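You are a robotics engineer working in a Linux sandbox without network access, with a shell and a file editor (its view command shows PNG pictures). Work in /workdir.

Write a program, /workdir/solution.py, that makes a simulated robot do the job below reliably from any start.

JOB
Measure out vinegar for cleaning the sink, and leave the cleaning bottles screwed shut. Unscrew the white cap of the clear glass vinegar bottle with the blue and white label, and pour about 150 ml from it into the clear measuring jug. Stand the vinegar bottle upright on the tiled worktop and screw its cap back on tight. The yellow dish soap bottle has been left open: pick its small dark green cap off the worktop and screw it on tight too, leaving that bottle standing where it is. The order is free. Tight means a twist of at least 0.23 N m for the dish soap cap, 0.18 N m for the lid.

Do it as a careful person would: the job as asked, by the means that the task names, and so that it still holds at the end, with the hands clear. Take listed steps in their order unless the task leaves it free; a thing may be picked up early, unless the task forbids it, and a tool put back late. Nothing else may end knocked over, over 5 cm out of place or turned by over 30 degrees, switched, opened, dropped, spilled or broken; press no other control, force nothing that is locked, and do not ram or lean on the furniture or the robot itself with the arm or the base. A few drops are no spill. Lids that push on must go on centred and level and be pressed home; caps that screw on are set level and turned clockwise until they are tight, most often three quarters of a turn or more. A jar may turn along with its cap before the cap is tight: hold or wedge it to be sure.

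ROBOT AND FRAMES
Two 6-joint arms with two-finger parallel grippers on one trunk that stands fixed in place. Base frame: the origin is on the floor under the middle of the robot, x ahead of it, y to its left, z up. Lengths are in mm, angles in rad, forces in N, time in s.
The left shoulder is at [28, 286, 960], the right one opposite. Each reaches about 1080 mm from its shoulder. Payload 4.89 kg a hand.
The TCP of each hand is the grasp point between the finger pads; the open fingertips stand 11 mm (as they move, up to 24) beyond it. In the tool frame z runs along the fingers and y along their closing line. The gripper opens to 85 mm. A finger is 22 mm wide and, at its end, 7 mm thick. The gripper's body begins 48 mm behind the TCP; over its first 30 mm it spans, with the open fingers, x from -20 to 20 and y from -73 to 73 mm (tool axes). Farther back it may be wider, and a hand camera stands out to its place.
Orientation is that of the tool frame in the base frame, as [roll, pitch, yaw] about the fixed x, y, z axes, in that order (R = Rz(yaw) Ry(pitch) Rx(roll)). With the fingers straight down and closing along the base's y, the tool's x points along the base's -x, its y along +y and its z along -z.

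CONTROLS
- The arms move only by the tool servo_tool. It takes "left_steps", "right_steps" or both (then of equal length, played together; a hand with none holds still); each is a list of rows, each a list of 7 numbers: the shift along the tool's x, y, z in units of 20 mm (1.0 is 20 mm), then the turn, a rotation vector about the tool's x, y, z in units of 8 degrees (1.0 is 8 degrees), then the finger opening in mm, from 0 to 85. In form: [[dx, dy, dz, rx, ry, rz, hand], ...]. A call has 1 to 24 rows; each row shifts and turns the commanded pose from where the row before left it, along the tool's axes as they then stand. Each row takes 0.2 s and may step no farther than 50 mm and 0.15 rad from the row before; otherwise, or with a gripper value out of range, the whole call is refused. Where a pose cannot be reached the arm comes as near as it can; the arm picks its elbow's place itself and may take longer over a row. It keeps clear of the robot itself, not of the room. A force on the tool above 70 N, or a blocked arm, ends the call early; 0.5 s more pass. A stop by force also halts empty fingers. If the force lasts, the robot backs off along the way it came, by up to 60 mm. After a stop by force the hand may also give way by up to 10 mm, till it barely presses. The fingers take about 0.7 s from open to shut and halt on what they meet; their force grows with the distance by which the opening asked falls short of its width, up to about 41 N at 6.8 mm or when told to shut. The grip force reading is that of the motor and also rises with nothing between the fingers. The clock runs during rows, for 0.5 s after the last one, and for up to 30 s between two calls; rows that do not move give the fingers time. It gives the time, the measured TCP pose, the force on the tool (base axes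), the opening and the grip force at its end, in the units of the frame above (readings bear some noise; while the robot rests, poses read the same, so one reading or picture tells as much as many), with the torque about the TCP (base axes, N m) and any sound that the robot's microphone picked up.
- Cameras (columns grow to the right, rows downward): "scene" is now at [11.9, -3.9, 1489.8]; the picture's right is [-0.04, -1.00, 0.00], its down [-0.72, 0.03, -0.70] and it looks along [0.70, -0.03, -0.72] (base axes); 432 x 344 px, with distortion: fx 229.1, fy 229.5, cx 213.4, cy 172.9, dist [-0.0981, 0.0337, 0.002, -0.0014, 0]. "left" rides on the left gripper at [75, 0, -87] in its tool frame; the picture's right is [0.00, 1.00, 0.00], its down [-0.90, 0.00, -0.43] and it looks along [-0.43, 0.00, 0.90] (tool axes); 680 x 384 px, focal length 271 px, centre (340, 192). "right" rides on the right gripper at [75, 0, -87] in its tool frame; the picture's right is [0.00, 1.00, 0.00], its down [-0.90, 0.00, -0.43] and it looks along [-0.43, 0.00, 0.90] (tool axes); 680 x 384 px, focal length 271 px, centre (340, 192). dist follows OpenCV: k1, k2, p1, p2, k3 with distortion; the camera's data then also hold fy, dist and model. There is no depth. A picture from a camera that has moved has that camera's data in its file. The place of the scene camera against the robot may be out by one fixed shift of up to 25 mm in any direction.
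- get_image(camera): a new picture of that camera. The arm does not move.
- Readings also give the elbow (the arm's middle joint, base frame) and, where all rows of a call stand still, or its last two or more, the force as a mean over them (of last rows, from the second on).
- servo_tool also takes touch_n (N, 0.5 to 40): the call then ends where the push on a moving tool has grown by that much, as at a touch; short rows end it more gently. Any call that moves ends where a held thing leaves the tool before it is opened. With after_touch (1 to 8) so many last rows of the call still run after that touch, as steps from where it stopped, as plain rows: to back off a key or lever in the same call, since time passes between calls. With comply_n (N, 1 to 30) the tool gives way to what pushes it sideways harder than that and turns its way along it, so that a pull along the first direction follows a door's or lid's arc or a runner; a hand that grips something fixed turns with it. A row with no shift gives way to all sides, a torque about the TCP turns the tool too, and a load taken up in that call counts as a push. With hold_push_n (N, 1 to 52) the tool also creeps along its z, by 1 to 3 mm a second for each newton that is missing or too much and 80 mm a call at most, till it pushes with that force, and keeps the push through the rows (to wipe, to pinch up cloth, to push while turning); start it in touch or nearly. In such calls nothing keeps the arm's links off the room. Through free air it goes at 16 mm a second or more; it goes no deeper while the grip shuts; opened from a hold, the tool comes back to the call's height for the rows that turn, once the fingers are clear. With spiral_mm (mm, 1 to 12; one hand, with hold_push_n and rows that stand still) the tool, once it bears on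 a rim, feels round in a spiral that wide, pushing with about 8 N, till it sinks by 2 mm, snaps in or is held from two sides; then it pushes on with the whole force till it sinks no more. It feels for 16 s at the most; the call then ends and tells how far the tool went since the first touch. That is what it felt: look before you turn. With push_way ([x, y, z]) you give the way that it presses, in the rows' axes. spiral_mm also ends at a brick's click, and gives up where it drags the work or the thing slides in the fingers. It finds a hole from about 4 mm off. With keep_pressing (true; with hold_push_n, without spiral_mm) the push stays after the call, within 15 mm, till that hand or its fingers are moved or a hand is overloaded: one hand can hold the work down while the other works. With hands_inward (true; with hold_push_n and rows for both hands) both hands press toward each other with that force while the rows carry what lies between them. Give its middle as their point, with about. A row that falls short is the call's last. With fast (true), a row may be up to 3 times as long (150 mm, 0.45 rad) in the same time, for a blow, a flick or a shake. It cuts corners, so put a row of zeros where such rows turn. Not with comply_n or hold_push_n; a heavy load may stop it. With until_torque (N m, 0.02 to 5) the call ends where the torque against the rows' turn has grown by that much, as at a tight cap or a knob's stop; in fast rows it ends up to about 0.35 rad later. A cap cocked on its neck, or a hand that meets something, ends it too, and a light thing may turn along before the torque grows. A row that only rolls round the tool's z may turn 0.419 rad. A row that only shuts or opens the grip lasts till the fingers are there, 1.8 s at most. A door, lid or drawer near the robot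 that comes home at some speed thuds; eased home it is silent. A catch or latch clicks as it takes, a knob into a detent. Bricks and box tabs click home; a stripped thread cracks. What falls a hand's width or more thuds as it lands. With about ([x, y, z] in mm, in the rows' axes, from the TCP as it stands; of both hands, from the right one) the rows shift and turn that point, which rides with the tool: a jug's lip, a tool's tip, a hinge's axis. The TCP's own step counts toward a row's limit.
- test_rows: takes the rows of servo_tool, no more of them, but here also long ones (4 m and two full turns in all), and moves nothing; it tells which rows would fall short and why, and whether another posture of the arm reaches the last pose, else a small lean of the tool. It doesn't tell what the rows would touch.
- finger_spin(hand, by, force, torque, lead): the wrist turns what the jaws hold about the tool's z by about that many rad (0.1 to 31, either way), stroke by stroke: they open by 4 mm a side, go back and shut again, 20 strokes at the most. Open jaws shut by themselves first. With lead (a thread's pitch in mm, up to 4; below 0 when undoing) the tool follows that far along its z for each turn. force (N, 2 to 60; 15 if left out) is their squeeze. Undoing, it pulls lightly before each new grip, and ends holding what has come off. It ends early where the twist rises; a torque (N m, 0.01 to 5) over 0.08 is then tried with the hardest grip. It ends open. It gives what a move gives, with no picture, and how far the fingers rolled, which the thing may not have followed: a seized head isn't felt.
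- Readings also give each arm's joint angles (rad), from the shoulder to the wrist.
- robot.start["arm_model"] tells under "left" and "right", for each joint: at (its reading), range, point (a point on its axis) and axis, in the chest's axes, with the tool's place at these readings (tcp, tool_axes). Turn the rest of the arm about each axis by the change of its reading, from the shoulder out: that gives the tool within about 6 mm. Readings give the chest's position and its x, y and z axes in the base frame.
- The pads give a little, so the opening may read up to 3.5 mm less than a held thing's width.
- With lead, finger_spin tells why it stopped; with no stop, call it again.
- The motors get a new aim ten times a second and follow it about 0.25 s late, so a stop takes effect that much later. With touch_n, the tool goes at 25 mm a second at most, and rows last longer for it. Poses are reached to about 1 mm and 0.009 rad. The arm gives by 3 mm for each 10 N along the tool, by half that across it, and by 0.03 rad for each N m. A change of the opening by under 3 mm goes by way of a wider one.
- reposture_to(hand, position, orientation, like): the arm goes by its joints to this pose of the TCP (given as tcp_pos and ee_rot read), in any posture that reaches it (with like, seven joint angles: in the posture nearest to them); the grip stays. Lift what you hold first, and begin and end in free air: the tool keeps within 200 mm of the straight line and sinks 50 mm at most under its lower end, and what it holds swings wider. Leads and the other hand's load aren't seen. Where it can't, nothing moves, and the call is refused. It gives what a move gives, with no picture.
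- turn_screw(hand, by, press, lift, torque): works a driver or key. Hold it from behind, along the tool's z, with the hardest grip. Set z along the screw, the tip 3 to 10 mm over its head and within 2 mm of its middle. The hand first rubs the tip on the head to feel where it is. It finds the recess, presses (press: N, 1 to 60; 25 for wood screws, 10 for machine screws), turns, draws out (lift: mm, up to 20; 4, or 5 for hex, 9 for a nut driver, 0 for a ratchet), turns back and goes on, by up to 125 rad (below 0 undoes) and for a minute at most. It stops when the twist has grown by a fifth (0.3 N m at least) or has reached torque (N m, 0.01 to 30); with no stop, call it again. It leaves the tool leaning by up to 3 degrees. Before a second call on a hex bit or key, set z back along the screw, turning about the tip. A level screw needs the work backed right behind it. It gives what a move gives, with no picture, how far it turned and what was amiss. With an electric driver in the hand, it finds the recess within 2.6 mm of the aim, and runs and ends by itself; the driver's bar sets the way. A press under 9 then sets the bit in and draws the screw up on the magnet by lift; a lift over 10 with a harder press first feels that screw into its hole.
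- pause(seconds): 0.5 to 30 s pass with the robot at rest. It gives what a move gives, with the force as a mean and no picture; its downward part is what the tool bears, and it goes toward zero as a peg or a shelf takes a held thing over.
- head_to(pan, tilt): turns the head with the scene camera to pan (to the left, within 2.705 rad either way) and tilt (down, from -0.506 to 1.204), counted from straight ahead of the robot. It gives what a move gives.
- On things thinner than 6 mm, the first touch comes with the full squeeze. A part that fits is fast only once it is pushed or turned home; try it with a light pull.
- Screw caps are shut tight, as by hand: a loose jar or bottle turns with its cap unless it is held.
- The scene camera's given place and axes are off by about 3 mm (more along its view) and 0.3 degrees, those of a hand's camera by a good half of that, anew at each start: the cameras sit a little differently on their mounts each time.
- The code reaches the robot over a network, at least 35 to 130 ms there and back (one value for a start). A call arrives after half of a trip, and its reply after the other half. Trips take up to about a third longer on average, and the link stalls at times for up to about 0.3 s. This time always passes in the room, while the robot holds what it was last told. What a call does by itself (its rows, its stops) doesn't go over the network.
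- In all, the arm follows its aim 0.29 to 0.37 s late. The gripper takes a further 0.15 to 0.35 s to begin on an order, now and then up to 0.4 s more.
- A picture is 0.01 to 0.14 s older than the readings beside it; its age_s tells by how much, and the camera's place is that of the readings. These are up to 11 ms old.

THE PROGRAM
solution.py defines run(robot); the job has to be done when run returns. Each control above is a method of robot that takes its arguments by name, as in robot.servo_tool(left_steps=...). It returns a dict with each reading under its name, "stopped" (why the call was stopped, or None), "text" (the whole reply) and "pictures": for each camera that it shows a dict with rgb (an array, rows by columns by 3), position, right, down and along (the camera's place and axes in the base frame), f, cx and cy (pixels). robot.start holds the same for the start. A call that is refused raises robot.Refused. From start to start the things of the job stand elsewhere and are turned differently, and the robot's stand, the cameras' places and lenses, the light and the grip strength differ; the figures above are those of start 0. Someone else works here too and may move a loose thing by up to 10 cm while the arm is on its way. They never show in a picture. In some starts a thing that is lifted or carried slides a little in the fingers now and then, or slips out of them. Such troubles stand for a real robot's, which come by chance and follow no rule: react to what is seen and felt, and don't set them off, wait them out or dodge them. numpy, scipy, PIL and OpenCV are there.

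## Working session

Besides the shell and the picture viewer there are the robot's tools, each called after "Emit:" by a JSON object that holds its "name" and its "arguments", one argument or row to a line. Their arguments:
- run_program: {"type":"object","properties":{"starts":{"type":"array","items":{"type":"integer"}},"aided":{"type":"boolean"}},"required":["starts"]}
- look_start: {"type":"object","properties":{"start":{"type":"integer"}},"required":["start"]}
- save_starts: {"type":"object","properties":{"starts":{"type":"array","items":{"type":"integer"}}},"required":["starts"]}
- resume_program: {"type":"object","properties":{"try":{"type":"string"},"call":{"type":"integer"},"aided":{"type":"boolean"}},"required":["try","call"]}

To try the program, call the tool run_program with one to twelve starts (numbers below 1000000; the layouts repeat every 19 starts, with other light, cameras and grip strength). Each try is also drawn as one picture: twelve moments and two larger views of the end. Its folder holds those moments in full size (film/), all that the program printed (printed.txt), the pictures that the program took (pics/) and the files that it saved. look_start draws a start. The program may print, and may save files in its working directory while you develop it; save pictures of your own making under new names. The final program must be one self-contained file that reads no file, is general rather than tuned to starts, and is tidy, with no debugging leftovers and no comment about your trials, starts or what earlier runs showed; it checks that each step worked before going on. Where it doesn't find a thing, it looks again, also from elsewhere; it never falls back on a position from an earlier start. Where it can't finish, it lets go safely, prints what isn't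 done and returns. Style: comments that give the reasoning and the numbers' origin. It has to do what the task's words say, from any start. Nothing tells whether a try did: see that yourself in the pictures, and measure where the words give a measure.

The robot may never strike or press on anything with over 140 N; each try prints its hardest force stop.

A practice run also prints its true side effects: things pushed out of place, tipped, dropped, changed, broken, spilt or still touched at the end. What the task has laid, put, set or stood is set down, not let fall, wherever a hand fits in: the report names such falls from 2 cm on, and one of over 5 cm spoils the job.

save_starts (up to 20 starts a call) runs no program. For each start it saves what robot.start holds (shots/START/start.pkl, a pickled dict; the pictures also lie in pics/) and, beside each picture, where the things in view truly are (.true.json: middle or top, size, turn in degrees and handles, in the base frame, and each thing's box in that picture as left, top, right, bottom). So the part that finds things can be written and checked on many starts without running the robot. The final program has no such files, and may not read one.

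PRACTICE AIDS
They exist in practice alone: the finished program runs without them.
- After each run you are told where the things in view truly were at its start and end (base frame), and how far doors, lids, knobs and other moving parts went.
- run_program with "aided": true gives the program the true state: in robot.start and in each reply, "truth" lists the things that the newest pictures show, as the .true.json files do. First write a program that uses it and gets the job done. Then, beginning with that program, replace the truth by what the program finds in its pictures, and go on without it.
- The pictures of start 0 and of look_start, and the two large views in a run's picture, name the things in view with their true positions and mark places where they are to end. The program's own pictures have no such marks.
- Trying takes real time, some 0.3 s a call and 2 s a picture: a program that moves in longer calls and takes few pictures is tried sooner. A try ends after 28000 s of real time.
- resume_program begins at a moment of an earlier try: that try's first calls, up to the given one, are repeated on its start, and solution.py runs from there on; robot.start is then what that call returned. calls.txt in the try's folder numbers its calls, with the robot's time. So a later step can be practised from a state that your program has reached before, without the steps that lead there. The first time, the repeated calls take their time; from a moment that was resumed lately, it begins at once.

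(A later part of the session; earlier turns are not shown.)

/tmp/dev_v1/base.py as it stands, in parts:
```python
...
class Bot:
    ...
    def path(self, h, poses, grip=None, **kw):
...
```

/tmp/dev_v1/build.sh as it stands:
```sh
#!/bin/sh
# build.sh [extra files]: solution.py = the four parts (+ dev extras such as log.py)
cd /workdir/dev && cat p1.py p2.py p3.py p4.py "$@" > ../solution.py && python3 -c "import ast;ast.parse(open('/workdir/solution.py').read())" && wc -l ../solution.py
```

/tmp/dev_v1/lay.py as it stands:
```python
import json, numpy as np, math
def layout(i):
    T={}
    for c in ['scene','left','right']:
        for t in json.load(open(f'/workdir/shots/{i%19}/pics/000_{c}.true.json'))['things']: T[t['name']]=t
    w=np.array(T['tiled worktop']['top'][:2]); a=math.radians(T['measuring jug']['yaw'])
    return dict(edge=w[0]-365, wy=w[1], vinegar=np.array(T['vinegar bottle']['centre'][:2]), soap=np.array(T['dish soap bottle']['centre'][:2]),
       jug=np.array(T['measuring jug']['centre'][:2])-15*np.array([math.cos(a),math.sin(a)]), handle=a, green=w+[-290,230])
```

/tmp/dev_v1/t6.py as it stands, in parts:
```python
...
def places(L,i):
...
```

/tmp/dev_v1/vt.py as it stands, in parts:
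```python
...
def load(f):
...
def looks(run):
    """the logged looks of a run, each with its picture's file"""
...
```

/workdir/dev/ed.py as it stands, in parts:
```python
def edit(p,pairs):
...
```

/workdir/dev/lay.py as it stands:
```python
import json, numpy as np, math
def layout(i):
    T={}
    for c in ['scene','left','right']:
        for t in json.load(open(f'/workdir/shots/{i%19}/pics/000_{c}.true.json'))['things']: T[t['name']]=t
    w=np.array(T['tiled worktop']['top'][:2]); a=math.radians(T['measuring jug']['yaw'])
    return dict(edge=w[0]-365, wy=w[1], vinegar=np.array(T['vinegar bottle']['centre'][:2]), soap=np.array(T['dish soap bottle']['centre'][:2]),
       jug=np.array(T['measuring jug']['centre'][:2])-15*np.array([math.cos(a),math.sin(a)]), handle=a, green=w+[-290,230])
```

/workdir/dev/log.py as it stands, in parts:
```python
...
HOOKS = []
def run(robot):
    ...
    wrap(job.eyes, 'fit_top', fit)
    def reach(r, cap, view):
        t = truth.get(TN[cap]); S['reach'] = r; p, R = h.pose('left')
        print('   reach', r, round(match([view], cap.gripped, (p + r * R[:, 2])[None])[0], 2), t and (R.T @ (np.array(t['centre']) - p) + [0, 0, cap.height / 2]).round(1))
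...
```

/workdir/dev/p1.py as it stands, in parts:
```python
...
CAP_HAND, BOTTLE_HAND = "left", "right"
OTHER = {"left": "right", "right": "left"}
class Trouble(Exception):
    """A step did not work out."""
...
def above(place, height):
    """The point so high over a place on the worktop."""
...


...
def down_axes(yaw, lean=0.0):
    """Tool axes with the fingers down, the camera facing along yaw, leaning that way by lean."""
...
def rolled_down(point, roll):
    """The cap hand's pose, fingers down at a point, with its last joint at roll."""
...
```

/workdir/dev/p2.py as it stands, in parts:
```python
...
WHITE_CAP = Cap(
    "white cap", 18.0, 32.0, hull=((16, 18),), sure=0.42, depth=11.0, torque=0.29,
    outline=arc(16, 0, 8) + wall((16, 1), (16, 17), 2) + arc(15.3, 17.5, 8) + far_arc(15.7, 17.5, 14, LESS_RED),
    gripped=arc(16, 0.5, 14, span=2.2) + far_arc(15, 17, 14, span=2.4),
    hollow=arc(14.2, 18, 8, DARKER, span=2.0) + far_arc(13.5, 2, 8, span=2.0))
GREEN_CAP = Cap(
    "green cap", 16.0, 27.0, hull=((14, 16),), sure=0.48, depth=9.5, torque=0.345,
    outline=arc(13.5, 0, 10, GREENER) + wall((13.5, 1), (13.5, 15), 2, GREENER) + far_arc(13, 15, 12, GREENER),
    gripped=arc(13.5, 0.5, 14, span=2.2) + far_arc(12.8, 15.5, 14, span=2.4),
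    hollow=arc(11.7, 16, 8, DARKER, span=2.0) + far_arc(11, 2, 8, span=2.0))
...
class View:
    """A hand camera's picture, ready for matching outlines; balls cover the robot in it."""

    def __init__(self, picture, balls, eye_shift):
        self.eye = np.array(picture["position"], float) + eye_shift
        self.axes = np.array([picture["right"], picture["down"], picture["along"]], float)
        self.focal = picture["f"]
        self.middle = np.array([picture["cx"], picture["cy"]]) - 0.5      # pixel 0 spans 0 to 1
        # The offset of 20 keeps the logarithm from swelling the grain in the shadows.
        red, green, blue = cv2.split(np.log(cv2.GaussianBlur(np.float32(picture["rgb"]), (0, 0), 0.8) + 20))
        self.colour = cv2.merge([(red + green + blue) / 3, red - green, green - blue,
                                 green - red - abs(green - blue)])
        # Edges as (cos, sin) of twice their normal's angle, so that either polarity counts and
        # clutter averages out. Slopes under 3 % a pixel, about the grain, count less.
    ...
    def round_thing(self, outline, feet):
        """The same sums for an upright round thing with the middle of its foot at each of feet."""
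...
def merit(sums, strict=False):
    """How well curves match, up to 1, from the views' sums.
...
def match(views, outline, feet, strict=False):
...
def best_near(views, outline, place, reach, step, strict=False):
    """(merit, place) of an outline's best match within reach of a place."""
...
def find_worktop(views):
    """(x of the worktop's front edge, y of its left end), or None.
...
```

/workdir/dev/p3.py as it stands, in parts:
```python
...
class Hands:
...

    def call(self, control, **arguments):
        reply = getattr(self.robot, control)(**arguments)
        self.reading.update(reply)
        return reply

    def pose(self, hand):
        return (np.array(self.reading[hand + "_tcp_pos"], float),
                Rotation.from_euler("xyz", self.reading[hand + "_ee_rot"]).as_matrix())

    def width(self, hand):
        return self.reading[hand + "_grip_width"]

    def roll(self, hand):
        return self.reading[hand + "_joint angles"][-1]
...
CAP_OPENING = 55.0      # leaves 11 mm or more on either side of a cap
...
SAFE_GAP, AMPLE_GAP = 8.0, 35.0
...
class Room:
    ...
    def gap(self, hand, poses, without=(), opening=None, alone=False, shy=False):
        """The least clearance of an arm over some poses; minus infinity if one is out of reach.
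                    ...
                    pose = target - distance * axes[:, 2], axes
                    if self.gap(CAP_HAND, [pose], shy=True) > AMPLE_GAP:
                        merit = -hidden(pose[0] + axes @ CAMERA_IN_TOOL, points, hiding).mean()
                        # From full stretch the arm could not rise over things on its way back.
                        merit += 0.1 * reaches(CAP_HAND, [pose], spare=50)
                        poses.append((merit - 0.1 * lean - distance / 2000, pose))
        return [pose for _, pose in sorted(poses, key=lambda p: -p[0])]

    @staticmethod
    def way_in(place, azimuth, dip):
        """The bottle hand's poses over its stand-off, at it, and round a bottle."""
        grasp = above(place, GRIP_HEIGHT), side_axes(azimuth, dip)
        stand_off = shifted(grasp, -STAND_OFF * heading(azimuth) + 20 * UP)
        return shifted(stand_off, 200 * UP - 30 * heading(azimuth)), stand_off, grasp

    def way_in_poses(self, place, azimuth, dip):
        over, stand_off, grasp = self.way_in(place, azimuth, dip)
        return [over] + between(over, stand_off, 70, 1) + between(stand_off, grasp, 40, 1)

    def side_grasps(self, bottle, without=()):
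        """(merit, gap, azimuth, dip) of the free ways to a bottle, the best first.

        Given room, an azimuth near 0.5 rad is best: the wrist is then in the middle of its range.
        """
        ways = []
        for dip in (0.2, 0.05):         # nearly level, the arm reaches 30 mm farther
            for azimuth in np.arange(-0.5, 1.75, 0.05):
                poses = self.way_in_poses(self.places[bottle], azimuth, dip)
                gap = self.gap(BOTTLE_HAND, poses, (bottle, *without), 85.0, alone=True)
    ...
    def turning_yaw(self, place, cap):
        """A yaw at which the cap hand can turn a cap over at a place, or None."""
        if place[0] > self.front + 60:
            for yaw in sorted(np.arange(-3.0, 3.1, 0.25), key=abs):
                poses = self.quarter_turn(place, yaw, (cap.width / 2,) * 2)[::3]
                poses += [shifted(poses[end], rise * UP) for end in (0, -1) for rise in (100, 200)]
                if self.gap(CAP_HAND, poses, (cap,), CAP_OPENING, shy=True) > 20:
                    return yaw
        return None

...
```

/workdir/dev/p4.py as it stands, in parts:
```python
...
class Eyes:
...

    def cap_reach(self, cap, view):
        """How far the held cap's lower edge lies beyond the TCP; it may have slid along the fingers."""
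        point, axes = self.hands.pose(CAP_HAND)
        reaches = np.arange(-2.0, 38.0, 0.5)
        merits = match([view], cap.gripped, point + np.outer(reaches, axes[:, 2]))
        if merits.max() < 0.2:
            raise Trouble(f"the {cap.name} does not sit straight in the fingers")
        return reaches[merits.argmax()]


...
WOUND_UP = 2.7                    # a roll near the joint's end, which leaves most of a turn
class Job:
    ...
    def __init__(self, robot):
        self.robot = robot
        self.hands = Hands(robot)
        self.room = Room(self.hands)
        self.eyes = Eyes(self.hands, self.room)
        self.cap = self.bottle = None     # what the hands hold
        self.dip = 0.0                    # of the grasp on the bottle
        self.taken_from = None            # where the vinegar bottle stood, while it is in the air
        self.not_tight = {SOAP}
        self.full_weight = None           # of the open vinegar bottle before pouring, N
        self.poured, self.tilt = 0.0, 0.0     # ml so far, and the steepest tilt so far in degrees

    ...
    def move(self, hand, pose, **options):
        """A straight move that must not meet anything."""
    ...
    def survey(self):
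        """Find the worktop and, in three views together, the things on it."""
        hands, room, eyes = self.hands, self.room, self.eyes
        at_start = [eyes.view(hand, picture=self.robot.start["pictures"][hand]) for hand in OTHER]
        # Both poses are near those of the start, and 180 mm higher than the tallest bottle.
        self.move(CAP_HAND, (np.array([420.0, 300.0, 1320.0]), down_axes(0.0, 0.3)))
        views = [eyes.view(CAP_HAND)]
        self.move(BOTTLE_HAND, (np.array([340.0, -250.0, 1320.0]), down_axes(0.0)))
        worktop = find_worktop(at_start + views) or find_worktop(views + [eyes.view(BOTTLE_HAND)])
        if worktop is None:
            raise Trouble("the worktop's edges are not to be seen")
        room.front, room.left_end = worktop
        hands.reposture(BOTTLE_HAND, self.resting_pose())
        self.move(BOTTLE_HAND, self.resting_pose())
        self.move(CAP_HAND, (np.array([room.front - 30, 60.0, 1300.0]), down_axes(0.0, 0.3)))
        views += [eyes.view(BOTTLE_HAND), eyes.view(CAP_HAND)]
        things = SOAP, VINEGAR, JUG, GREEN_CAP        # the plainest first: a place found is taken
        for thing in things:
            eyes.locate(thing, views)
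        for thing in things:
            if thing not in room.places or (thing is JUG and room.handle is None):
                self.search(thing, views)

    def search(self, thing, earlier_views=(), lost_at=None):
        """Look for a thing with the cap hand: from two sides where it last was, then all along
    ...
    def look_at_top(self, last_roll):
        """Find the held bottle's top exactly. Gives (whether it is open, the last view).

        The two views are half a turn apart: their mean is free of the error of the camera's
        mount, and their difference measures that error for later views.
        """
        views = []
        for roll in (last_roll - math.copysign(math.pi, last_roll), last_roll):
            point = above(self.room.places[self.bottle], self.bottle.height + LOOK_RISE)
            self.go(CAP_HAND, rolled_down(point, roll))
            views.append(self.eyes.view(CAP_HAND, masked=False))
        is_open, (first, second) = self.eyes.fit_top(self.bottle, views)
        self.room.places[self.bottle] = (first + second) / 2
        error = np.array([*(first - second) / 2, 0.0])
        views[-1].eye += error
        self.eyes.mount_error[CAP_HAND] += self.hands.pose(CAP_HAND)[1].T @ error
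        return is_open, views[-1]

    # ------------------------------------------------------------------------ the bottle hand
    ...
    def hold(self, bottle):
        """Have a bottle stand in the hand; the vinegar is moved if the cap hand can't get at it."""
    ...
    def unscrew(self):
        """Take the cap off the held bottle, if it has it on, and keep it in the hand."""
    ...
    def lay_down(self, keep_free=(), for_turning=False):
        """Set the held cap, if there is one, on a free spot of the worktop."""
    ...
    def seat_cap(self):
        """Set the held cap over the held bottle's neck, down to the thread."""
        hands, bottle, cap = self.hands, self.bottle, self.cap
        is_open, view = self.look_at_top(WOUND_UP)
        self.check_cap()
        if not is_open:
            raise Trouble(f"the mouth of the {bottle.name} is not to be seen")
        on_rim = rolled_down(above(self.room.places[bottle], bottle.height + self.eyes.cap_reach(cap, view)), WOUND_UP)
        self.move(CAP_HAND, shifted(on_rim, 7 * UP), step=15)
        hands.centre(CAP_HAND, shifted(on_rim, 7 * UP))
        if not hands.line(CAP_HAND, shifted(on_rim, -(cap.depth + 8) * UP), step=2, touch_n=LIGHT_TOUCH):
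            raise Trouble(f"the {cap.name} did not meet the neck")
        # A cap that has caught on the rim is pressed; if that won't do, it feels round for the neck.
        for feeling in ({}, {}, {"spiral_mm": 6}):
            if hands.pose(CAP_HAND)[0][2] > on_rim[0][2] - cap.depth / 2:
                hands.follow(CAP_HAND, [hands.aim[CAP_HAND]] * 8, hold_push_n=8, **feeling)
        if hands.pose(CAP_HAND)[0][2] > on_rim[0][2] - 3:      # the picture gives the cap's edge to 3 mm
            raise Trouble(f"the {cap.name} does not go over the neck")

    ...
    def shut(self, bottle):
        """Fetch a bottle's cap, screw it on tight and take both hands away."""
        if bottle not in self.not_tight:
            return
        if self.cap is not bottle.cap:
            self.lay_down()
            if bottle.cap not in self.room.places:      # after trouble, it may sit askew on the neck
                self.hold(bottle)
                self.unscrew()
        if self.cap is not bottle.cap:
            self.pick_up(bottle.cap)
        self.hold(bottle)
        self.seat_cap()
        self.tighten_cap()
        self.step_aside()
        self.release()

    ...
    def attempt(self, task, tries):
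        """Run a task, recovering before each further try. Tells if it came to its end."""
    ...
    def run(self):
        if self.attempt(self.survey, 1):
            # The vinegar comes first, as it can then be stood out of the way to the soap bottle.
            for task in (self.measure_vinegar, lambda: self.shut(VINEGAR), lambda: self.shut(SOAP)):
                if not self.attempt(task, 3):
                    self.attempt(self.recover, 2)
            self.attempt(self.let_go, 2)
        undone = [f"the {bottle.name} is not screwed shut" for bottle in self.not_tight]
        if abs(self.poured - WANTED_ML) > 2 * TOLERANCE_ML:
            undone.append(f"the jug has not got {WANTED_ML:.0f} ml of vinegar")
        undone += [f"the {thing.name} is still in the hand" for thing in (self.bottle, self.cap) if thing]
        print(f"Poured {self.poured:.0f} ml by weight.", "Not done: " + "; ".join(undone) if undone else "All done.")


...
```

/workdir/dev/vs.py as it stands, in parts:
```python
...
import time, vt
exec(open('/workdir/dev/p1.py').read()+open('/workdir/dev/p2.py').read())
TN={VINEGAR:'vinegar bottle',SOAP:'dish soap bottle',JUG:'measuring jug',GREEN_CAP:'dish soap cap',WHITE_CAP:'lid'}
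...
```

```bash
cd /workdir && cat dev/ed.py && grep -n "View(" dev/*.py | grep -v final_v1 | head -20; grep -n "cap_reach\|look_at_top\|Eyes\|\.view\|survey" dev/fake.py; sed -n 1,200p dev/fake.py
```

```text
def edit(p,pairs):
    s=open(p).read()
    for a,b in pairs:
        assert s.count(a)==1,(p,s.count(a),a)
        s=s.replace(a,b)
    open(p,'w').write(s)
def between(p,a,b,new):
    s=open(p).read(); i=s.index(a); j=s.index(b,i); open(p,'w').write(s[:i]+new+s[j:])
dev/capeval.py:17:            v=S.View(j,np.zeros((0,4)),np.zeros(3)); p,R=map(np.array,L[i]['pose']['left'])
dev/p4.py:23:        return View(picture, np.vstack(balls), pose[1] @ self.mount_error[hand])
dev/t3.py:13:            tp,A=l['pose']['left']; v=View(load(l['file']),NB,A@shift); p=tplace(l,name)
dev/vs.py:35:    c=load(l['file']); v=View(c,rballs(l,**k),0); v.c=c; return v
72:    class E(Eyes):
80:        def cap_reach(s,*a): return 22
82:    G=globals(); old=Hands,Eyes; G.update(Hands=H,Eyes=E,find_worktop=lambda v:(front,end)); job=Job(Robot()); G['Hands'],G['Eyes']=old
"""logic and planning test without the simulator: fake.py MODE seeds..."""
import sys,time,io,contextlib,traceback; sys.path.insert(0,'/workdir/dev')
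exec(''.join(open(f'/workdir/dev/p{i}.py').read() for i in (1,2,3,4)))
from lay import layout
class Robot:
    class Refused(Exception): pass
    start={'pictures':{'left':1,'right':1}}
class World: pass
def trial(seed,mode):
    rng=np.random.default_rng(seed); L=layout(seed); W=World(); front=L['edge']-7; end=L['wy']+703
    P={VINEGAR:L['vinegar'],SOAP:L['soap'],JUG:L['jug'],GREEN_CAP:L['green']}; P={k:np.array(v,float) for k,v in P.items()}
    W.inv=set(); W.g=W.p=(999,''); W.open={SOAP}; W.tilt=0; W.carry=0; W.handle=L['handle']; notes=[]
    def ok(th,p):
        if p[0]<front+7+th.width/2+10 or p[0]>front+(310 if th is SOAP else 240): return False
        J=p if th is JUG else P[JUG]
        for o,q in {**P,th:p}.items():
            if o is not JUG and apart(q,J+83*heading(W.handle)[:2])<o.width/2+25: return False
        return all(apart(p,q)>(th.width+o.width)/2+(10 if isinstance(th,Cap) else 30) for o,q in P.items() if o is not th)
    def scatter(th,at,lo,hi):
        for _ in range(500):
            p=at[:2]+rng.uniform(lo,hi)*heading(rng.uniform(0,7))[:2]
            if ok(th,p): P[th]=p; return
    if mode!='plain':
        for th in P: P[th]=P[th]+rng.normal(0,2.5,2)
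        front+=rng.normal(0,4); end+=rng.normal(0,4); W.handle+=rng.normal(0,.08)
    if mode=='move': th=list(P)[rng.integers(4)]; scatter(th,P[th],50,100); notes.append(th.name)
    W.drop=rng.uniform(0,1500) if mode=='drop' else 1e9
    P0={k.name[:3]:(v-[front,0]).round().tolist() for k,v in P.items()}
    class H(Hands):
        def __init__(s,r):
            s.opening={'left':85.,'right':85.}; s.held={'left':None,'right':None}; s.spun=False
            s.aim={'left':(np.array([433,193,1259.]),down_axes(0)),'right':(np.array([365,-132,1259.]),down_axes(0))}
        def pose(s,h): return s.aim[h]
        def width(s,h): return s.held[h].width-1 if s.held[h] else s.opening[h]
        def roll(s,h): return solve_arm(h,s.aim[h]).joints[-1]
        def call(s,*a,**k): pass
        def weigh(s,h,t): return 6.5-max(0,W.tilt-85)*28*NEWTONS_PER_ML
        def reposture(s,h,p): s.aim[h]=p
        def spin(s,h,by,**k):
            b=s.held['right']
            if by<0: W.open.add(b); s.aim[h]=rolled_down(s.aim[h][0],2.72); return 'come off'
            W.open.discard(b); s.held[h]=None; return 'torque asked'
        def grip(s,h,o):
            s.opening[h]=o; p=s.aim[h][0]
            if o==0:
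                if h=='left' and p[2]>1100: s.held[h]=WHITE_CAP
                else:
                    for th in list(P):
                        if apart(P[th],p)<30 and isinstance(th,Cap)==(h=='left'): s.held[h]=th; W.at=P.pop(th)
            elif s.held[h]:
                th=s.held[h]; P[th]=p[:2].copy(); s.held[h]=None
                if h=='left' and s.aim[h][1][2,0]<-.6: W.inv.discard(th); P[th]=W.at; notes.append('q')
        def follow(s,h,poses,**k):
            for p in poses:
                if h=='left' and s.held[h] and p[0][2]>TOP+70:
                    W.carry+=np.linalg.norm(p[0]-s.aim[h][0])
                    if W.carry>W.drop and not k:
                        th=s.held[h]; s.held[h]=None; W.drop=1e9; scatter(th,p[0],0,130); notes.append(('drop',th.name,(P[th]-[front,0]).round().tolist() if th in P else None))
                        if rng.random()<.5: W.inv.add(th)
                        return 'left the tool'
                if 'until_torque' in k and s.roll(h)<-1.8: return 'torque'
                if 'touch_n' in k and p[0][2]<s.aim[h][0][2]-.1 and s.held[h] and p[0][2]<poses[-1][0][2]+(8 if p[0][2]>1000 else 15): return 'touch'
                s.aim[h]=p
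                A,B=(arm_balls(x,s.aim[x],s.width(x)) for x in (h,OTHER[h]))
                who=lambda:'/'.join(f.name for f in traceback.extract_stack()[-7:-2])
                if A is not None and B is not None:
                    g=gap_between(A,B)
                    if g<W.g[0]: W.g=(round(g),who())
                    g=gap_to_posts(A,[(*q,r,TOP+z) for t,q in P.items() if apart(q,p[0])>(20 if h=='left' else 115) for r,z in t.hull])
                    if g<W.p[0]: W.p=(round(g),who())
                if h=='right' and s.held[h]: W.tilt=max(W.tilt,math.degrees(math.acos(min(1,p[1][2]@side_axes(0,job.dip)[2]))))
    class E(Eyes):
        def view(s,*a,**k):
            v=World(); v.eye=0; return v
        def locate(s,th,views,anywhere=False,refine=True):
            if th not in P: return False
            if refine: s.room.places[th]=P[th].copy()
            s.room.handle=W.handle; return True
        def fit_top(s,b,views): return b in W.open,[job.hands.aim['right'][0][:2]]*len(views)
        def cap_reach(s,*a): return 22
        def upside_down(s,cap,v): return cap in W.inv
    G=globals(); old=Hands,Eyes; G.update(Hands=H,Eyes=E,find_worktop=lambda v:(front,end)); job=Job(Robot()); G['Hands'],G['Eyes']=old
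    hold=job.hold; n=[0]
    def h2(b): n[0]+=job.bottle is not b; hold(b)
    job.hold=h2
    out=io.StringIO(); t=time.time()
    with contextlib.redirect_stdout(out):
        try: job.run()
        except Exception: print('CRASH',traceback.format_exc()[-700:])
    lines=[l for l in dict.fromkeys(out.getvalue().strip().split('\n')) if 'left the tool' not in l]; good='All done' in lines[-1]
    print(seed,'ok ' if good else 'BAD',f'holds {n[0]} carry {W.carry:.0f} cpu {time.time()-t:.0f}',W.g,W.p,notes,lines[:-1] if good else (lines,P0,round(W.handle,1),front),flush=True)
if __name__=='__main__':
    for s in range(*map(int,sys.argv[2:5])): trial(s,sys.argv[1])
```

```bash
cd /workdir && cat > /tmp/e.py <<'E'
import sys; sys.path.insert(0,'dev')
from ed import edit
import glob
def where(s):
    f=[p for p in ('dev/p1.py','dev/p2.py','dev/p3.py','dev/p4.py') if s in open(p).read()]
    assert len(f)==1,(f,s); return f[0]
for a,b in [
('''    """A hand camera's picture, ready for matching outlines; balls cover the robot in it."""

    def __init__(self, picture, balls, eye_shift):
        self.eye = np.array(picture["position"], float) + eye_shift
''','''    """A picture from a hand at a pose, ready for matching outlines; balls cover the robot in it."""

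    def __init__(self, picture, pose, mount_error, balls):
        self.tcp, self.tool_axes = pose
        self.eye = np.array(picture["position"], float) + self.tool_axes @ mount_error
'''),
('View(picture, np.vstack(balls), pose[1] @ self.mount_error[hand])','View(picture, pose, self.mount_error[hand], np.vstack(balls))'),
('''    def cap_reach(self, cap, view):
        """How far the held cap's lower edge lies beyond the TCP; it may have slid along the fingers."""
        point, axes = self.hands.pose(CAP_HAND)
        reaches = np.arange(-2.0, 38.0, 0.5)
        merits = match([view], cap.gripped, point + np.outer(reaches, axes[:, 2]))
        if merits.max() < 0.2:
            raise Trouble(f"the {cap.name} does not sit straight in the fingers")
        return reaches[merits.argmax()]
''','''    @staticmethod
    def cap_reach(cap, views):
        """How far the held cap's lower edge lies beyond the TCP; it may have slid along the fingers.

        The cap is the same in all the views, while the edges of what lies behind it differ.
        """
        lengths = np.arange(-2.0, 38.0, 0.5)
        merits = merit(view.round_thing(cap.gripped, view.tcp + np.outer(lengths, view.tool_axes[:, 2]))
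                       for view in views)
        if merits.max() < 0.2:
            raise Trouble(f"the {cap.name} does not sit straight in the fingers")
        return lengths[merits.argmax()]
'''),
('Gives (whether it is open, the last view).','Gives (whether it is open, the views).'),
('''        views[-1].eye += error
        self.eyes.mount_error[CAP_HAND] += self.hands.pose(CAP_HAND)[1].T @ error
        return is_open, views[-1]
''','''        views[0].eye -= error
        views[1].eye += error
        self.eyes.mount_error[CAP_HAND] += self.hands.pose(CAP_HAND)[1].T @ error
        return is_open, views
'''),
('is_open, view = self.look_at_top(WOUND_UP)','is_open, views = self.look_at_top(WOUND_UP)'),
('''        on_rim = rolled_down(above(self.room.places[bottle], bottle.height + self.eyes.cap_reach(cap, view)), WOUND_UP)
''','''        height = bottle.height + self.eyes.cap_reach(cap, views)
        on_rim = rolled_down(above(self.room.places[bottle], height), WOUND_UP)
'''),
('''    def call(self, control, **arguments):
        reply = getattr(self.robot, control)(**arguments)
        self.reading.update(reply)
''','''    def call(self, control, **arguments):
        """Use a control. A refused call may have been broken off half way, so the poses are then
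        read anew; one that moves nothing is simply repeated."""
        try:
            reply = getattr(self.robot, control)(**arguments)
        except self.robot.Refused:
            if control not in ("pause", "get_image"):
                self.call("pause", seconds=0.5)
                self.aim = {hand: self.pose(hand) for hand in self.aim}
                raise
            reply = getattr(self.robot, control)(**arguments)
        self.reading.update(reply)
'''),
('''        if self.cap is not bottle.cap:
            self.lay_down()
            if bottle.cap not in self.room.places:      # after trouble, it may sit askew on the neck
                self.hold(bottle)
                self.unscrew()
        if self.cap is not bottle.cap:
''','''        # After trouble, the cap may sit askew in the fingers or on the neck, so it is taken afresh.
        self.lay_down()
        if bottle.cap not in self.room.places:
            self.hold(bottle)
            self.unscrew()
        if self.cap is None:
'''),
('''        at_start = [eyes.view(hand, picture=self.robot.start["pictures"][hand]) for hand in OTHER]
''',''),
('''        self.move(BOTTLE_HAND, (np.array([340.0, -250.0, 1320.0]), down_axes(0.0)))
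        worktop = find_worktop(at_start + views) or find_worktop(views + [eyes.view(BOTTLE_HAND)])
        if worktop is None:
            raise Trouble("the worktop's edges are not to be seen")
        room.front, room.left_end = worktop
''','''        if room.front is None:
            self.move(BOTTLE_HAND, (np.array([340.0, -250.0, 1320.0]), down_axes(0.0)))
            worktop = find_worktop(self.first_views + views) or find_worktop(views + [eyes.view(BOTTLE_HAND)])
            if worktop is None:
                raise Trouble("the worktop's edges are not to be seen")
            room.front, room.left_end = worktop
'''),
('''        self.cap = self.bottle = None     # what the hands hold
''','''        self.first_views = [self.eyes.view(hand, picture=robot.start["pictures"][hand]) for hand in OTHER]
        self.cap = self.bottle = None     # what the hands hold
'''),
('self.attempt(self.survey, 1)','self.attempt(self.survey, 2)'),
]: edit(where(a),[(a,b)])
edit('dev/log.py',[("def reach(r, cap, view):\n","def reach(r, cap, views):\n        view = views[-1]\n")])
E
python /tmp/e.py && dev/build.sh && export OMP_NUM_THREADS=1 && nproc && (for m in plain drop; do python dev/fake.py $m 0 6 > /tmp/f_$m.txt & done; wait; cut -c1-260 /tmp/f_plain.txt /tmp/f_drop.txt)
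```

```text
1475 ../solution.py
1
0 ok  holds 2 carry 1897 cpu 2 (9, 'attempt/<lambda>/shut/seat_cap/line') (29, 'h2/hold/grasp/move/line') [] []
1 ok  holds 2 carry 1646 cpu 3 (26, 'attempt/<lambda>/shut/seat_cap/line') (31, 'trial/run/attempt/measure_vinegar/pour') [] []
2 ok  holds 2 carry 1618 cpu 2 (9, 'run/attempt/<lambda>/shut/tighten_cap') (31, 'trial/run/attempt/measure_vinegar/pour') [] []
3 ok  holds 3 carry 2147 cpu 3 (9, 'run/attempt/<lambda>/shut/tighten_cap') (31, 'trial/run/attempt/measure_vinegar/pour') [] []
4 ok  holds 2 carry 1926 cpu 3 (4, 'shut/tighten_cap/rise/move/line') (31, 'trial/run/attempt/measure_vinegar/pour') [] []
5 ok  holds 3 carry 2156 cpu 4 (9, 'run/attempt/<lambda>/shut/tighten_cap') (31, 'trial/run/attempt/measure_vinegar/pour') [] []
0 ok  holds 4 carry 1413 cpu 2 (9, 'run/attempt/<lambda>/shut/tighten_cap') (31, 'trial/run/attempt/measure_vinegar/pour') [('drop', 'white cap', [181.0, 57.0])] []
1 ok  holds 3 carry 1922 cpu 4 (9, 'attempt/<lambda>/shut/seat_cap/line') (31, 'trial/run/attempt/measure_vinegar/pour') [('drop', 'white cap', [184.0, 302.0]), 'q', 'q'] []
2 BAD holds 3 carry 1109 cpu 6 (9, 'run/attempt/<lambda>/shut/tighten_cap') (31, 'trial/run/attempt/measure_vinegar/pour') [('drop', 'white cap', [193.0, 129.0])] (['Trouble: there is no room to lay the white cap down', 'Poured 149 ml by weight. Not done: the 
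3 ok  holds 4 carry 2251 cpu 4 (9, 'run/attempt/<lambda>/shut/tighten_cap') (31, 'trial/run/attempt/measure_vinegar/pour') [('drop', 'white cap', [73.0, 323.0])] []
4 ok  holds 3 carry 2000 cpu 3 (4, 'shut/tighten_cap/rise/move/line') (31, 'trial/run/attempt/measure_vinegar/pour') [('drop', 'white cap', [201.0, 286.0])] []
5 ok  holds 3 carry 1753 cpu 4 (7, 'shut/tighten_cap/rise/move/line') (31, 'trial/run/attempt/measure_vinegar/pour') [('drop', 'white cap', [150.0, 333.0])] []
```

```bash
cd /workdir && export OMP_NUM_THREADS=1 && timeout 560 python dev/fake.py drop 0 114 > /tmp/f_drop.txt; grep -c ' ok ' /tmp/f_drop.txt; grep BAD /tmp/f_drop.txt | sed 's/cpu.*\[(.drop/ drop/' | cut -c1-460
```

```text
107
2 BAD holds 3 carry 1109  drop', 'white cap', [193.0, 129.0])] (['Trouble: there is no room to lay the white cap down', 'Poured 149 ml by weight. Not done: the vinegar bottle is not screwed shut'], {'vin': [135.0, 33.0], 'dis': [160.0, 329.0], 'mea': [99.0, -191.0], 'gre': [80.0, 202.0]}, -2.7, np.float64(499.1248426791906))
13 BAD holds 2 carry 1863  drop', 'white cap', [184.0, -24.0])] (['Trouble: there is no room to pick up the white cap', 'Poured 149 ml by weight. Not done: the vinegar bottle is not screwed shut'], {'vin': [214.0, -25.0], 'dis': [319.0, 228.0], 'mea': [117.0, -448.0], 'gre': [89.0, 200.0]}, -3.1, np.float64(445.9350822220301))
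51 BAD holds 2 carry 1771  drop', 'white cap', [205.0, -7.0])] (['Trouble: there is no room to pick up the white cap', 'Poured 149 ml by weight. Not done: the vinegar bottle is not screwed shut'], {'vin': [207.0, -19.0], 'dis': [317.0, 231.0], 'mea': [113.0, -451.0], 'gre': [81.0, 204.0]}, -3.1, np.float64(446.59836055369095))
69 BAD holds 2 carry 1514  drop', 'white cap', [139.0, -52.0])] (['Trouble: there is no room to pick up the white cap', 'Poured 149 ml by weight. Not done: the vinegar bottle is not screwed shut'], {'vin': [127.0, -2.0], 'dis': [274.0, 268.0], 'mea': [104.0, -418.0], 'gre': [85.0, 149.0]}, -2.9, np.float64(497.6743507260068))
81 BAD holds 3 carry 1580  drop', 'white cap', [237.0, 287.0])] (['Trouble: there is no room to pick up the white cap', 'Poured 149 ml by weight. Not done: the vinegar bottle is not screwed shut'], {'vin': [167.0, 31.0], 'dis': [273.0, 69.0], 'mea': [109.0, -334.0], 'gre': [86.0, 153.0]}, -1.8, np.float64(397.0098035110745))
97 BAD holds 3 carry 1136  drop', 'white cap', [202.0, 187.0])] (['Trouble: there is no room to lay the white cap down', 'Poured 149 ml by weight. Not done: the vinegar bottle is not screwed shut'], {'vin': [131.0, 37.0], 'dis': [157.0, 333.0], 'mea': [89.0, -196.0], 'gre': [77.0, 197.0]}, -2.7, np.float64(502.0326264677917))
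112 BAD holds 2 carry 1233  drop', 'green cap', [186.0, 157.0])] (['Trouble: there is no room to pick up the green cap', 'Poured 149 ml by weight. Not done: the dish soap bottle is not screwed shut'], {'vin': [196.0, 54.0], 'dis': [224.0, 215.0], 'mea': [148.0, -192.0], 'gre': [81.0, 200.0]}, 2.5, np.float64(396.69847460781983))
```

```bash
cd /workdir && export OMP_NUM_THREADS=1 && grep -n "shy=True) > 20" dev/p3.py && cp dev/p3.py /tmp/p3.bak && sed -i 's/CAP_OPENING, shy=True) > 20/CAP_OPENING, shy=True) > SAFE_GAP/' dev/p3.py && python dev/fake.py drop 2 98 95 | cut -c1-300; cp /tmp/p3.bak dev/p3.py
cat > dev/x9.py <<'E'

# dev hook: calls that are broken off half way
def _hook(job, S, truth):
    real = job.robot
    class R:
        Refused = real.Refused
        start = real.start
        done = set()
        def __getattr__(s, name):
            f = getattr(real, name)
            def g(**kw):
                key = (S['tag'], name)
                steps = [k for k in kw if k.endswith('_steps')]
                long = not steps or len(kw[steps[0]]) > 14
                if key in WHERE and key not in s.done and long:
                    s.done.add(key)
                    for k in steps: kw[k] = kw[k][:len(kw[k]) // 2]
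                    if name != 'get_image': f(**kw)
                    print('BROKE', S['n'], key)
                    raise real.Refused('the controller broke the call off; the robot may have moved')
                return f(**kw)
            return g
    odd = int(real.start['left_tcp_pos'][0] * 10) % 2
    WHERE = {('survey', 'reposture_to'), ('pour', 'pause'), ('pour', 'servo_tool'), ('seat_cap', 'servo_tool'), ('unscrew', 'get_image'), ('grasp_dish soap bottle', 'servo_tool')}
    if odd: WHERE = {('unscrew', 'finger_spin'), ('lay_down', 'servo_tool'), ('tighten_cap', 'servo_tool'), ('pick_up_dish soap cap', 'servo_tool'), ('tighten_cap', 'finger_spin')}
    job.hands.robot = R()
HOOKS.append(_hook)
E
dev/build.sh log.py x9.py
```

```text
311:                if self.gap(CAP_HAND, poses, (cap,), CAP_OPENING, shy=True) > 20:
2 ok  holds 4 carry 1415 cpu 4 (9, 'run/attempt/<lambda>/shut/tighten_cap') (14, '<lambda>/shut/pick_up/turn_over/line') [('drop', 'white cap', [193.0, 129.0]), 'q', 'q'] []
97 ok  holds 4 carry 1901 cpu 4 (9, 'run/attempt/<lambda>/shut/tighten_cap') (11, '<lambda>/shut/pick_up/turn_over/line') [('drop', 'white cap', [202.0, 187.0]), 'q', 'q'] []
1574 ../solution.py
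```

```bash
cd /workdir && export OMP_NUM_THREADS=1 && cat > /tmp/e.py <<'E'
import sys; sys.path.insert(0,'dev')
from ed import edit
edit('dev/p3.py',[('''        """A yaw at which the cap hand can turn a cap over at a place, or None."""
''','''        """The yaw at which the cap hand has the most room to turn a cap over at a place, or None."""
        best_gap, best = SAFE_GAP, None
'''),
('''                if self.gap(CAP_HAND, poses, (cap,), CAP_OPENING, shy=True) > 20:
                    return yaw
        return None
''','''                gap = min(self.gap(CAP_HAND, poses, (cap,), CAP_OPENING, shy=True), 20.0)
                if gap > best_gap:
                    best_gap, best = gap, yaw
        return best
''')])
E
python /tmp/e.py; python dev/fake.py drop 2 98 95 | cut -c1-300; dev/build.sh log.py x9.py
```

```text
2 ok  holds 4 carry 1415 cpu 5 (9, 'run/attempt/<lambda>/shut/tighten_cap') (14, '<lambda>/shut/pick_up/turn_over/line') [('drop', 'white cap', [193.0, 129.0]), 'q', 'q'] []
97 ok  holds 4 carry 1901 cpu 5 (9, 'run/attempt/<lambda>/shut/tighten_cap') (11, '<lambda>/shut/pick_up/turn_over/line') [('drop', 'white cap', [202.0, 187.0]), 'q', 'q'] []
1576 ../solution.py
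```

Emit:
{"name": "run_program", "arguments": {
  "starts": [150,151,153],
  "aided": true
}}

```text
start 150: the program ran to its end; ended at 825 s after 278 calls; force stops 0; side effects: none; picture: runs/026_start150/film.png
truly, at the start (base frame, mm): vinegar bottle middle [596.0, 52.0, 1019.0], turned -77.0 degrees; measuring jug middle [535.0, -188.0, 975.0], turned 142.0 degrees; tiled worktop top [770.0, -30.0, 903.0], turned -90.0 degrees; dish soap bottle middle [622.0, 214.0, 996.0], turned 171.0 degrees; lid middle [596.0, 52.0, 1130.0], turned -77.0 degrees; dish soap cap middle [480.0, 200.0, 911.0], turned -90.0 degrees
truly, at the end (base frame, mm): vinegar bottle middle [598.0, 50.0, 1019.0], turned -45.0 degrees; measuring jug middle [535.0, -188.0, 975.0], turned 142.0 degrees; tiled worktop top [770.0, -30.0, 903.0], turned -90.0 degrees; dish soap bottle middle [622.0, 213.0, 996.0], turned 169.0 degrees; dish soap cap middle [622.0, 213.0, 1084.0], turned 161.0 degrees; kettle lid middle [796.0, 544.0, 1118.0], turned to -0.0 degrees (shut 0.0, open 82.0); kettle switch middle [722.0, 462.0, 941.0], turned to 0.0 degrees (shut 0.0, open 14.0); kettle middle [805.0, 517.0, 1017.0], turned -70.0 degrees; lid middle [598.0, 50.0, 1131.0], turned -37.0 degrees; kettle base middle [794.0, 547.0, 914.0], turned -70.0 degrees
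truly, parts that move: kettle lid turns from 0 (shut) to 82 (open) degrees: -0 at the start, -0 to -0 on the way, -0 at the end; kettle switch turns from 0 (shut) to 14 (open) degrees: 0 at the start, 0 to 0 on the way, 0 at the end; food waste caddy lid turns from 0 (shut) to 108 (open) degrees: -0 at the start, -0 to -0 on the way, -0 at the end

start 151: the program ran to its end; ended at 893 s after 279 calls; force stops 0; side effects: none; picture: runs/026_start151/film.png
truly, at the start (base frame, mm): vinegar bottle middle [633.0, 171.0, 1019.0], turned -3.0 degrees; measuring jug middle [540.0, -132.0, 975.0], turned 25.0 degrees; tiled worktop top [820.0, 20.0, 903.0], turned -90.0 degrees; dish soap bottle middle [755.0, 200.0, 996.0], turned 148.0 degrees; lid middle [633.0, 171.0, 1130.0], turned -3.0 degrees; dish soap cap middle [530.0, 250.0, 911.0], turned -90.0 degrees
truly, at the end (base frame, mm): vinegar bottle middle [644.0, 324.0, 1019.0], turned 79.0 degrees; measuring jug middle [540.0, -132.0, 975.0], turned 25.0 degrees; tiled worktop top [820.0, 20.0, 903.0], turned -90.0 degrees; dish soap bottle middle [755.0, 200.0, 996.0], turned 148.0 degrees; lid middle [644.0, 324.0, 1131.0], turned 52.0 degrees; kettle lid middle [846.0, 594.0, 1118.0], turned to -0.0 degrees (shut 0.0, open 82.0); kettle switch middle [772.0, 512.0, 941.0], turned to 0.0 degrees (shut 0.0, open 14.0); dish soap cap middle [755.0, 200.0, 1084.0], turned 156.0 degrees; kettle middle [855.0, 567.0, 1017.0], turned -70.0 degrees; kettle base middle [844.0, 597.0, 914.0], turned -70.0 degrees
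truly, parts that move: kettle lid turns from 0 (shut) to 82 (open) degrees: -0 at the start, -0 to -0 on the way, -0 at the end; kettle switch turns from 0 (shut) to 14 (open) degrees: 0 at the start, 0 to 0 on the way, 0 at the end; food waste caddy lid turns from 0 (shut) to 108 (open) degrees: -0 at the start, -0 to -0 on the way, -0 at the end; left low cupboard door turns from 0 (shut) to 108 (open) degrees: 0 at the start, 0 to 0 on the way, 0 at the end

start 153: the program ran to its end; ended at 753 s after 267 calls; force stops 0; side effects: none; picture: runs/026_start153/film.png
truly, at the start (base frame, mm): vinegar bottle middle [610.0, 113.0, 1019.0], turned 57.0 degrees; measuring jug middle [560.0, -277.0, 975.0], turned -135.0 degrees; tiled worktop top [820.0, 20.0, 903.0], turned -90.0 degrees; dish soap bottle middle [761.0, 279.0, 996.0], turned -14.0 degrees; lid middle [610.0, 113.0, 1130.0], turned 57.0 degrees; dish soap cap middle [530.0, 250.0, 911.0], turned -90.0 degrees
truly, at the end (base frame, mm): vinegar bottle middle [538.0, 79.0, 1019.0], turned 57.0 degrees; measuring jug middle [560.0, -277.0, 975.0], turned -135.0 degrees; tiled worktop top [820.0, 20.0, 903.0], turned -90.0 degrees; dish soap bottle middle [761.0, 279.0, 996.0], turned -14.0 degrees; kettle lid middle [846.0, 594.0, 1118.0], turned to -0.0 degrees (shut 0.0, open 82.0); dish soap cap middle [761.0, 279.0, 1084.0], turned 161.0 degrees; kettle switch middle [772.0, 512.0, 941.0], turned to 0.0 degrees (shut 0.0, open 14.0); kettle middle [855.0, 567.0, 1017.0], turned -70.0 degrees; lid middle [538.0, 79.0, 1130.0], turned 90.0 degrees; kettle base middle [844.0, 597.0, 914.0], turned -70.0 degrees
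truly, parts that move: kettle lid turns from 0 (shut) to 82 (open) degrees: -0 at the start, -0 to -0 on the way, -0 at the end; kettle switch turns from 0 (shut) to 14 (open) degrees: 0 at the start, 0 to 0 on the way, 0 at the end; food waste caddy lid turns from 0 (shut) to 108 (open) degrees: -0 at the start, -0 to -0 on the way, -0 at the end
```

```bash
cd /workdir && for d in runs/026_*; do echo "## $d"; grep -E "BROKE|Trouble|Poured|reach|sunk|CRASH|weigh 30|MOVED" $d/printed.txt | cut -c1-110; done
```

```text
## runs/026_start150
BROKE 3 ('survey', 'reposture_to')
Trouble: the controller broke the call off; the robot may have moved
BROKE 27 ('unscrew', 'get_image')
   weigh 30 0.0 0 6.38
BROKE 56 ('pour', 'servo_tool')
BROKE 56 ('pour', 'pause')
Trouble: the controller broke the call off; the robot may have moved
   weigh 30 0.0 0 6.38
   weigh 30 90.4 141 6.38
BROKE 143 ('seat_cap', 'servo_tool')
Trouble: the controller broke the call off; the robot may have moved
   reach 22.0 0.38 [-1.7  0.1 24.9]
   sunk 8.4 [ 2.7 -0.2]
BROKE 216 ('grasp_dish soap bottle', 'servo_tool')
Trouble: the controller broke the call off; the robot may have moved
   reach 24.5 0.52 [-0.4 -0.1 25.5]
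   sunk 8.7 [ 0.5 -0.4]
Poured 141 ml by weight. All done.
## runs/026_start151
BROKE 3 ('survey', 'reposture_to')
Trouble: the controller broke the call off; the robot may have moved
BROKE 27 ('unscrew', 'get_image')
   weigh 30 0.0 0 6.45
BROKE 55 ('pour', 'servo_tool')
BROKE 55 ('pour', 'pause')
Trouble: the controller broke the call off; the robot may have moved
   weigh 30 0.0 2 6.45
   weigh 30 90.4 142 6.45
BROKE 145 ('seat_cap', 'servo_tool')
Trouble: the controller broke the call off; the robot may have moved
   reach 23.0 0.34 [-2.8 -0.4 25.3]
   sunk 9.1 [ 3.2 -1.1]
BROKE 216 ('grasp_dish soap bottle', 'servo_tool')
Trouble: the controller broke the call off; the robot may have moved
   reach 23.5 0.51 [-1.8 -0.2 25.1]
   sunk 7.8 [ 1.9 -0.9]
Poured 142 ml by weight. All done.
## runs/026_start153
BROKE 3 ('survey', 'reposture_to')
Trouble: the controller broke the call off; the robot may have moved
BROKE 27 ('unscrew', 'get_image')
   weigh 30 0.0 0 6.44
BROKE 51 ('pour', 'servo_tool')
BROKE 51 ('pour', 'pause')
Trouble: the controller broke the call off; the robot may have moved
   weigh 30 0.0 1 6.44
   weigh 30 90.4 149 6.44
BROKE 131 ('seat_cap', 'servo_tool')
Trouble: the controller broke the call off; the robot may have moved
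   reach 23.0 0.55 [-1.9 -0.2 25.4]
   sunk 9.4 [ 3.1 -1.4]
BROKE 203 ('grasp_dish soap bottle', 'servo_tool')
Trouble: the controller broke the call off; the robot may have moved
   reach 24.0 0.62 [-1.5  0.4 25.5]
   sunk 8.1 [0.4 0.4]
Poured 149 ml by weight. All done.
```

```bash
cd /workdir && cat > dev/pickeval.py <<'E'
import sys, json, glob, os, re, numpy as np
exec(''.join(open(f'/workdir/dev/p{i}.py').read() for i in (1,2,3,4)))
from PIL import Image
rows=[]
for d in sorted(glob.glob('runs/*/looks.jsonl')):
    d=os.path.dirname(d)
    L=[json.loads(l) for l in open(d+'/looks.jsonl')]
    pics=sorted(f for f in glob.glob(d+'/pics/*.png') if not os.path.basename(f).startswith('000'))
    txt=open(d+'/printed.txt').read()
    for i,l in enumerate(L):
        if not l['tag'].startswith('pick_up') or not l['truth'] or l['cam']!='left': continue
        p,R=map(np.array,l['pose']['left'])
        if p[2]>1000: continue
        name=l['tag'][8:]; cap=WHITE_CAP if name=='lid' else GREEN_CAP
        t=np.array(l['truth'][name]['centre'],float)
        j=json.load(open(pics[i][:-4]+'.json')); j['rgb']=np.array(Image.open(pics[i]).convert('RGB'))
        v=View(j,(p,R),np.zeros(3),np.zeros((0,4)))
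        m,q=best_near([v],cap.outline,t[:2],6,.25)
        mm=re.search(r'loc %d .*?err \[(.*?)\]'%l['n'],txt)
        e=np.array([*map(float,mm.group(1).split()),0]) if mm else np.zeros(3)
        nxt=[k for k in L[i+1:] if k['cam']=='left'][:1]
        held=''
        if nxt:
            p2,R2=map(np.array,nxt[0]['pose']['left']); held=(R2.T@(np.array(nxt[0]['truth'][name]['centre'])-p2)).round(1)
        print(d[5:],cap.name[0],'raw',(R.T@np.array([*(q-t[:2]),0]))[:2].round(1),round(m,2),'used',(R.T@e)[:2].round(1),'held',held)
E
OMP_NUM_THREADS=1 python dev/pickeval.py | sort -k2,2 -s
```

```text
011_start57 g raw [ 1.3 -1.2] 0.7 used [ 0.9 -0.7] held [-2.  -0.4 18.3]
011_start69 g raw [ 0.5 -2.5] 0.68 used [ 0.7 -0.9] held [-1.000e-01  1.600e+00  2.829e+02]
011_start69 g raw [ 0.6 -2.2] 0.67 used [ 0.7 -0.9] held [ -0.4   1.6 284.4]
011_start69 g raw [ 0.6 -2.2] 0.66 used [ 0.7 -0.9] held [ -1.2   2.2 284.9]
011_start69 g raw [ 0.5 -2.5] 0.69 used [ 0.5 -1.3] held [ -0.6   2.2 283.8]
011_start69 g raw [ 0.1 -2.6] 0.67 used [ 0.5 -1.3] held [-2.000e-01  2.500e+00  2.849e+02]
011_start69 g raw [ 0.7 -2.6] 0.67 used [ 0.9 -1.6] held [ -1.3   3.5 286.7]
011_start69 g raw [ 0.5 -2.5] 0.69 used [ 0.5 -1.3] held [ -1.2   2.5 287.2]
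011_start69 g raw [ 0.5 -2.5] 0.66 used [ 1.1 -1.1] held 
013_start57 g raw [ 1.6 -1.3] 0.72 used [ 0.9 -1.2] held [  2.5 -28.6 291.5]
013_start95 g raw [-4.1 -1.2] 0.72 used [-0.4 -0.6] held [  1.5 -16.5 292.5]
014_start73 g raw [-1.4  0.9] 0.71 used [1.  0.4] held [-6.5  0.2 20.7]
014_start73 g raw [-1.9  0.9] 0.73 used [0.5 0.5] held [ -2.5  -3.6 283.3]
014_start73 g raw [-1.6  1.2] 0.72 used [0.6 0.9] held [-7.1  0.4 21.4]
014_start73 g raw [-1.1  1.4] 0.71 used [1.2 1.3] held [-0.2 -0.2 18.3]
014_start76 g raw [ 0.1 -0.8] 0.69 used [-1.5  0.3] held [-2.5  0.  21.6]
014_start76 g raw [ 0.7 -0.1] 0.71 used [-0.9  0.7] held [-2.1 -0.  22. ]
014_start76 g raw [ 0.2 -0.5] 0.68 used [-1.5  0.3] held [ 1.8  0.1 16.6]
021_start131 g raw [-0.5  1.4] 0.7 used [-0.4  0.5] held [ 0.2 -0.1 17.3]
021_start135 g raw [ 0.9 -0.9] 0.66 used [0.7 0.9] held [-0.7  0.4 17.2]
021_start138 g raw [-1.1 -2.8] 0.69 used [ 0.2 -1.2] held [-0.  -0.4 17.8]
021_start141 g raw [1.3 1.1] 0.72 used [ 0.5 -0.3] held [-0.8 -0.1 16.7]
022_start149 g raw [-0.7  0.8] 0.71 used [-1.  -0.4] held [ 0.4 -0.3 17.6]
026_start150 g raw [2.3 1.1] 0.69 used [ 1.  -0.2] held [ -2.1  -2.4 282.6]
026_start150 g raw [2.1 1.4] 0.72 used [0.5 0.5] held [-1.5  0.1 18. ]
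026_start151 g raw [ 0.9 -0.8] 0.7 used [ 0.5 -0.5] held [-4.000e-01 -1.000e-01  2.822e+02]
026_start151 g raw [ 0.7 -0.6] 0.73 used [ 0.6 -0.3] held [-1.9 -0.  17.4]
026_start153 g raw [-0.3 -1.2] 0.7 used [ 0.5 -0.5] held [  0.4   0.6 281.9]
026_start153 g raw [ 0.2 -0.8] 0.68 used [ 1.5 -0.1] held [-1.4 -0.6 17.9]
014_start73 w raw [-0.4  0.6] 0.57 used [2.6 0.6] held [ -0.6   3.1 279.6]
014_start73 w raw [0.2 0.7] 0.56 used [2.8 0.7] held [-3.8 -0.2 20.3]
014_start73 w raw [-1.2  0.4] 0.6 used [1.6 0. ] held [-3.6  0.1 18.6]
014_start73 w raw [-0.1  0.6] 0.56 used [2.7 0.2] held [-2.5  0.1 15.1]
014_start76 w raw [ 1.1 -0.3] 0.65 used [0. 0.] held [ 1.3  2.5 51.7]
014_start76 w raw [-0.6 -0.7] 0.66 used [-1.5 -0.3] held [-2.8 -0.4 20.4]
014_start76 w raw [ 0.8 -0.3] 0.65 used [0. 0.] held [-1.2  0.  16.2]
021_start131 w raw [0.9 1.6] 0.51 used [1.4 0.8] held [-1.5  0.2 15.9]
021_start135 w raw [ 2.  -1.8] 0.5 used [2.5 0.3] held [-2.   0.4 16.2]
021_start138 w raw [-0.9 -3. ] 0.55 used [ 0.6 -1.5] held [-1.2 -0.3 16.7]
021_start141 w raw [2.2 1.2] 0.66 used [ 1.8 -0.4] held [-2.2  0.2 16. ]
022_start149 w raw [0.7 0.9] 0.62 used [ 0.5 -0.1] held [-0.4  0.4 15.8]
026_start150 w raw [2.8 2. ] 0.48 used [2.  0.7] held [ -4.    2.1 282.3]
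026_start150 w raw [2.9 0.8] 0.49 used [ 2.  -0.3] held [-1.7  0.3 16.1]
026_start151 w raw [ 2.  -0.3] 0.53 used [ 2.2 -0.2] held [-1.000e-01 -1.900e+00  2.802e+02]
026_start151 w raw [ 2.1 -0.5] 0.53 used [ 2.2 -0.2] held [-3.3 -0.1 16. ]
026_start153 w raw [ 0.9 -0.9] 0.58 used [ 2.1 -0.2] held [-2.600e+00  1.000e-01  2.794e+02]
026_start153 w raw [ 1.4 -1.3] 0.55 used [ 2.6 -0.7] held [-2.5 -0.1 15.9]
```

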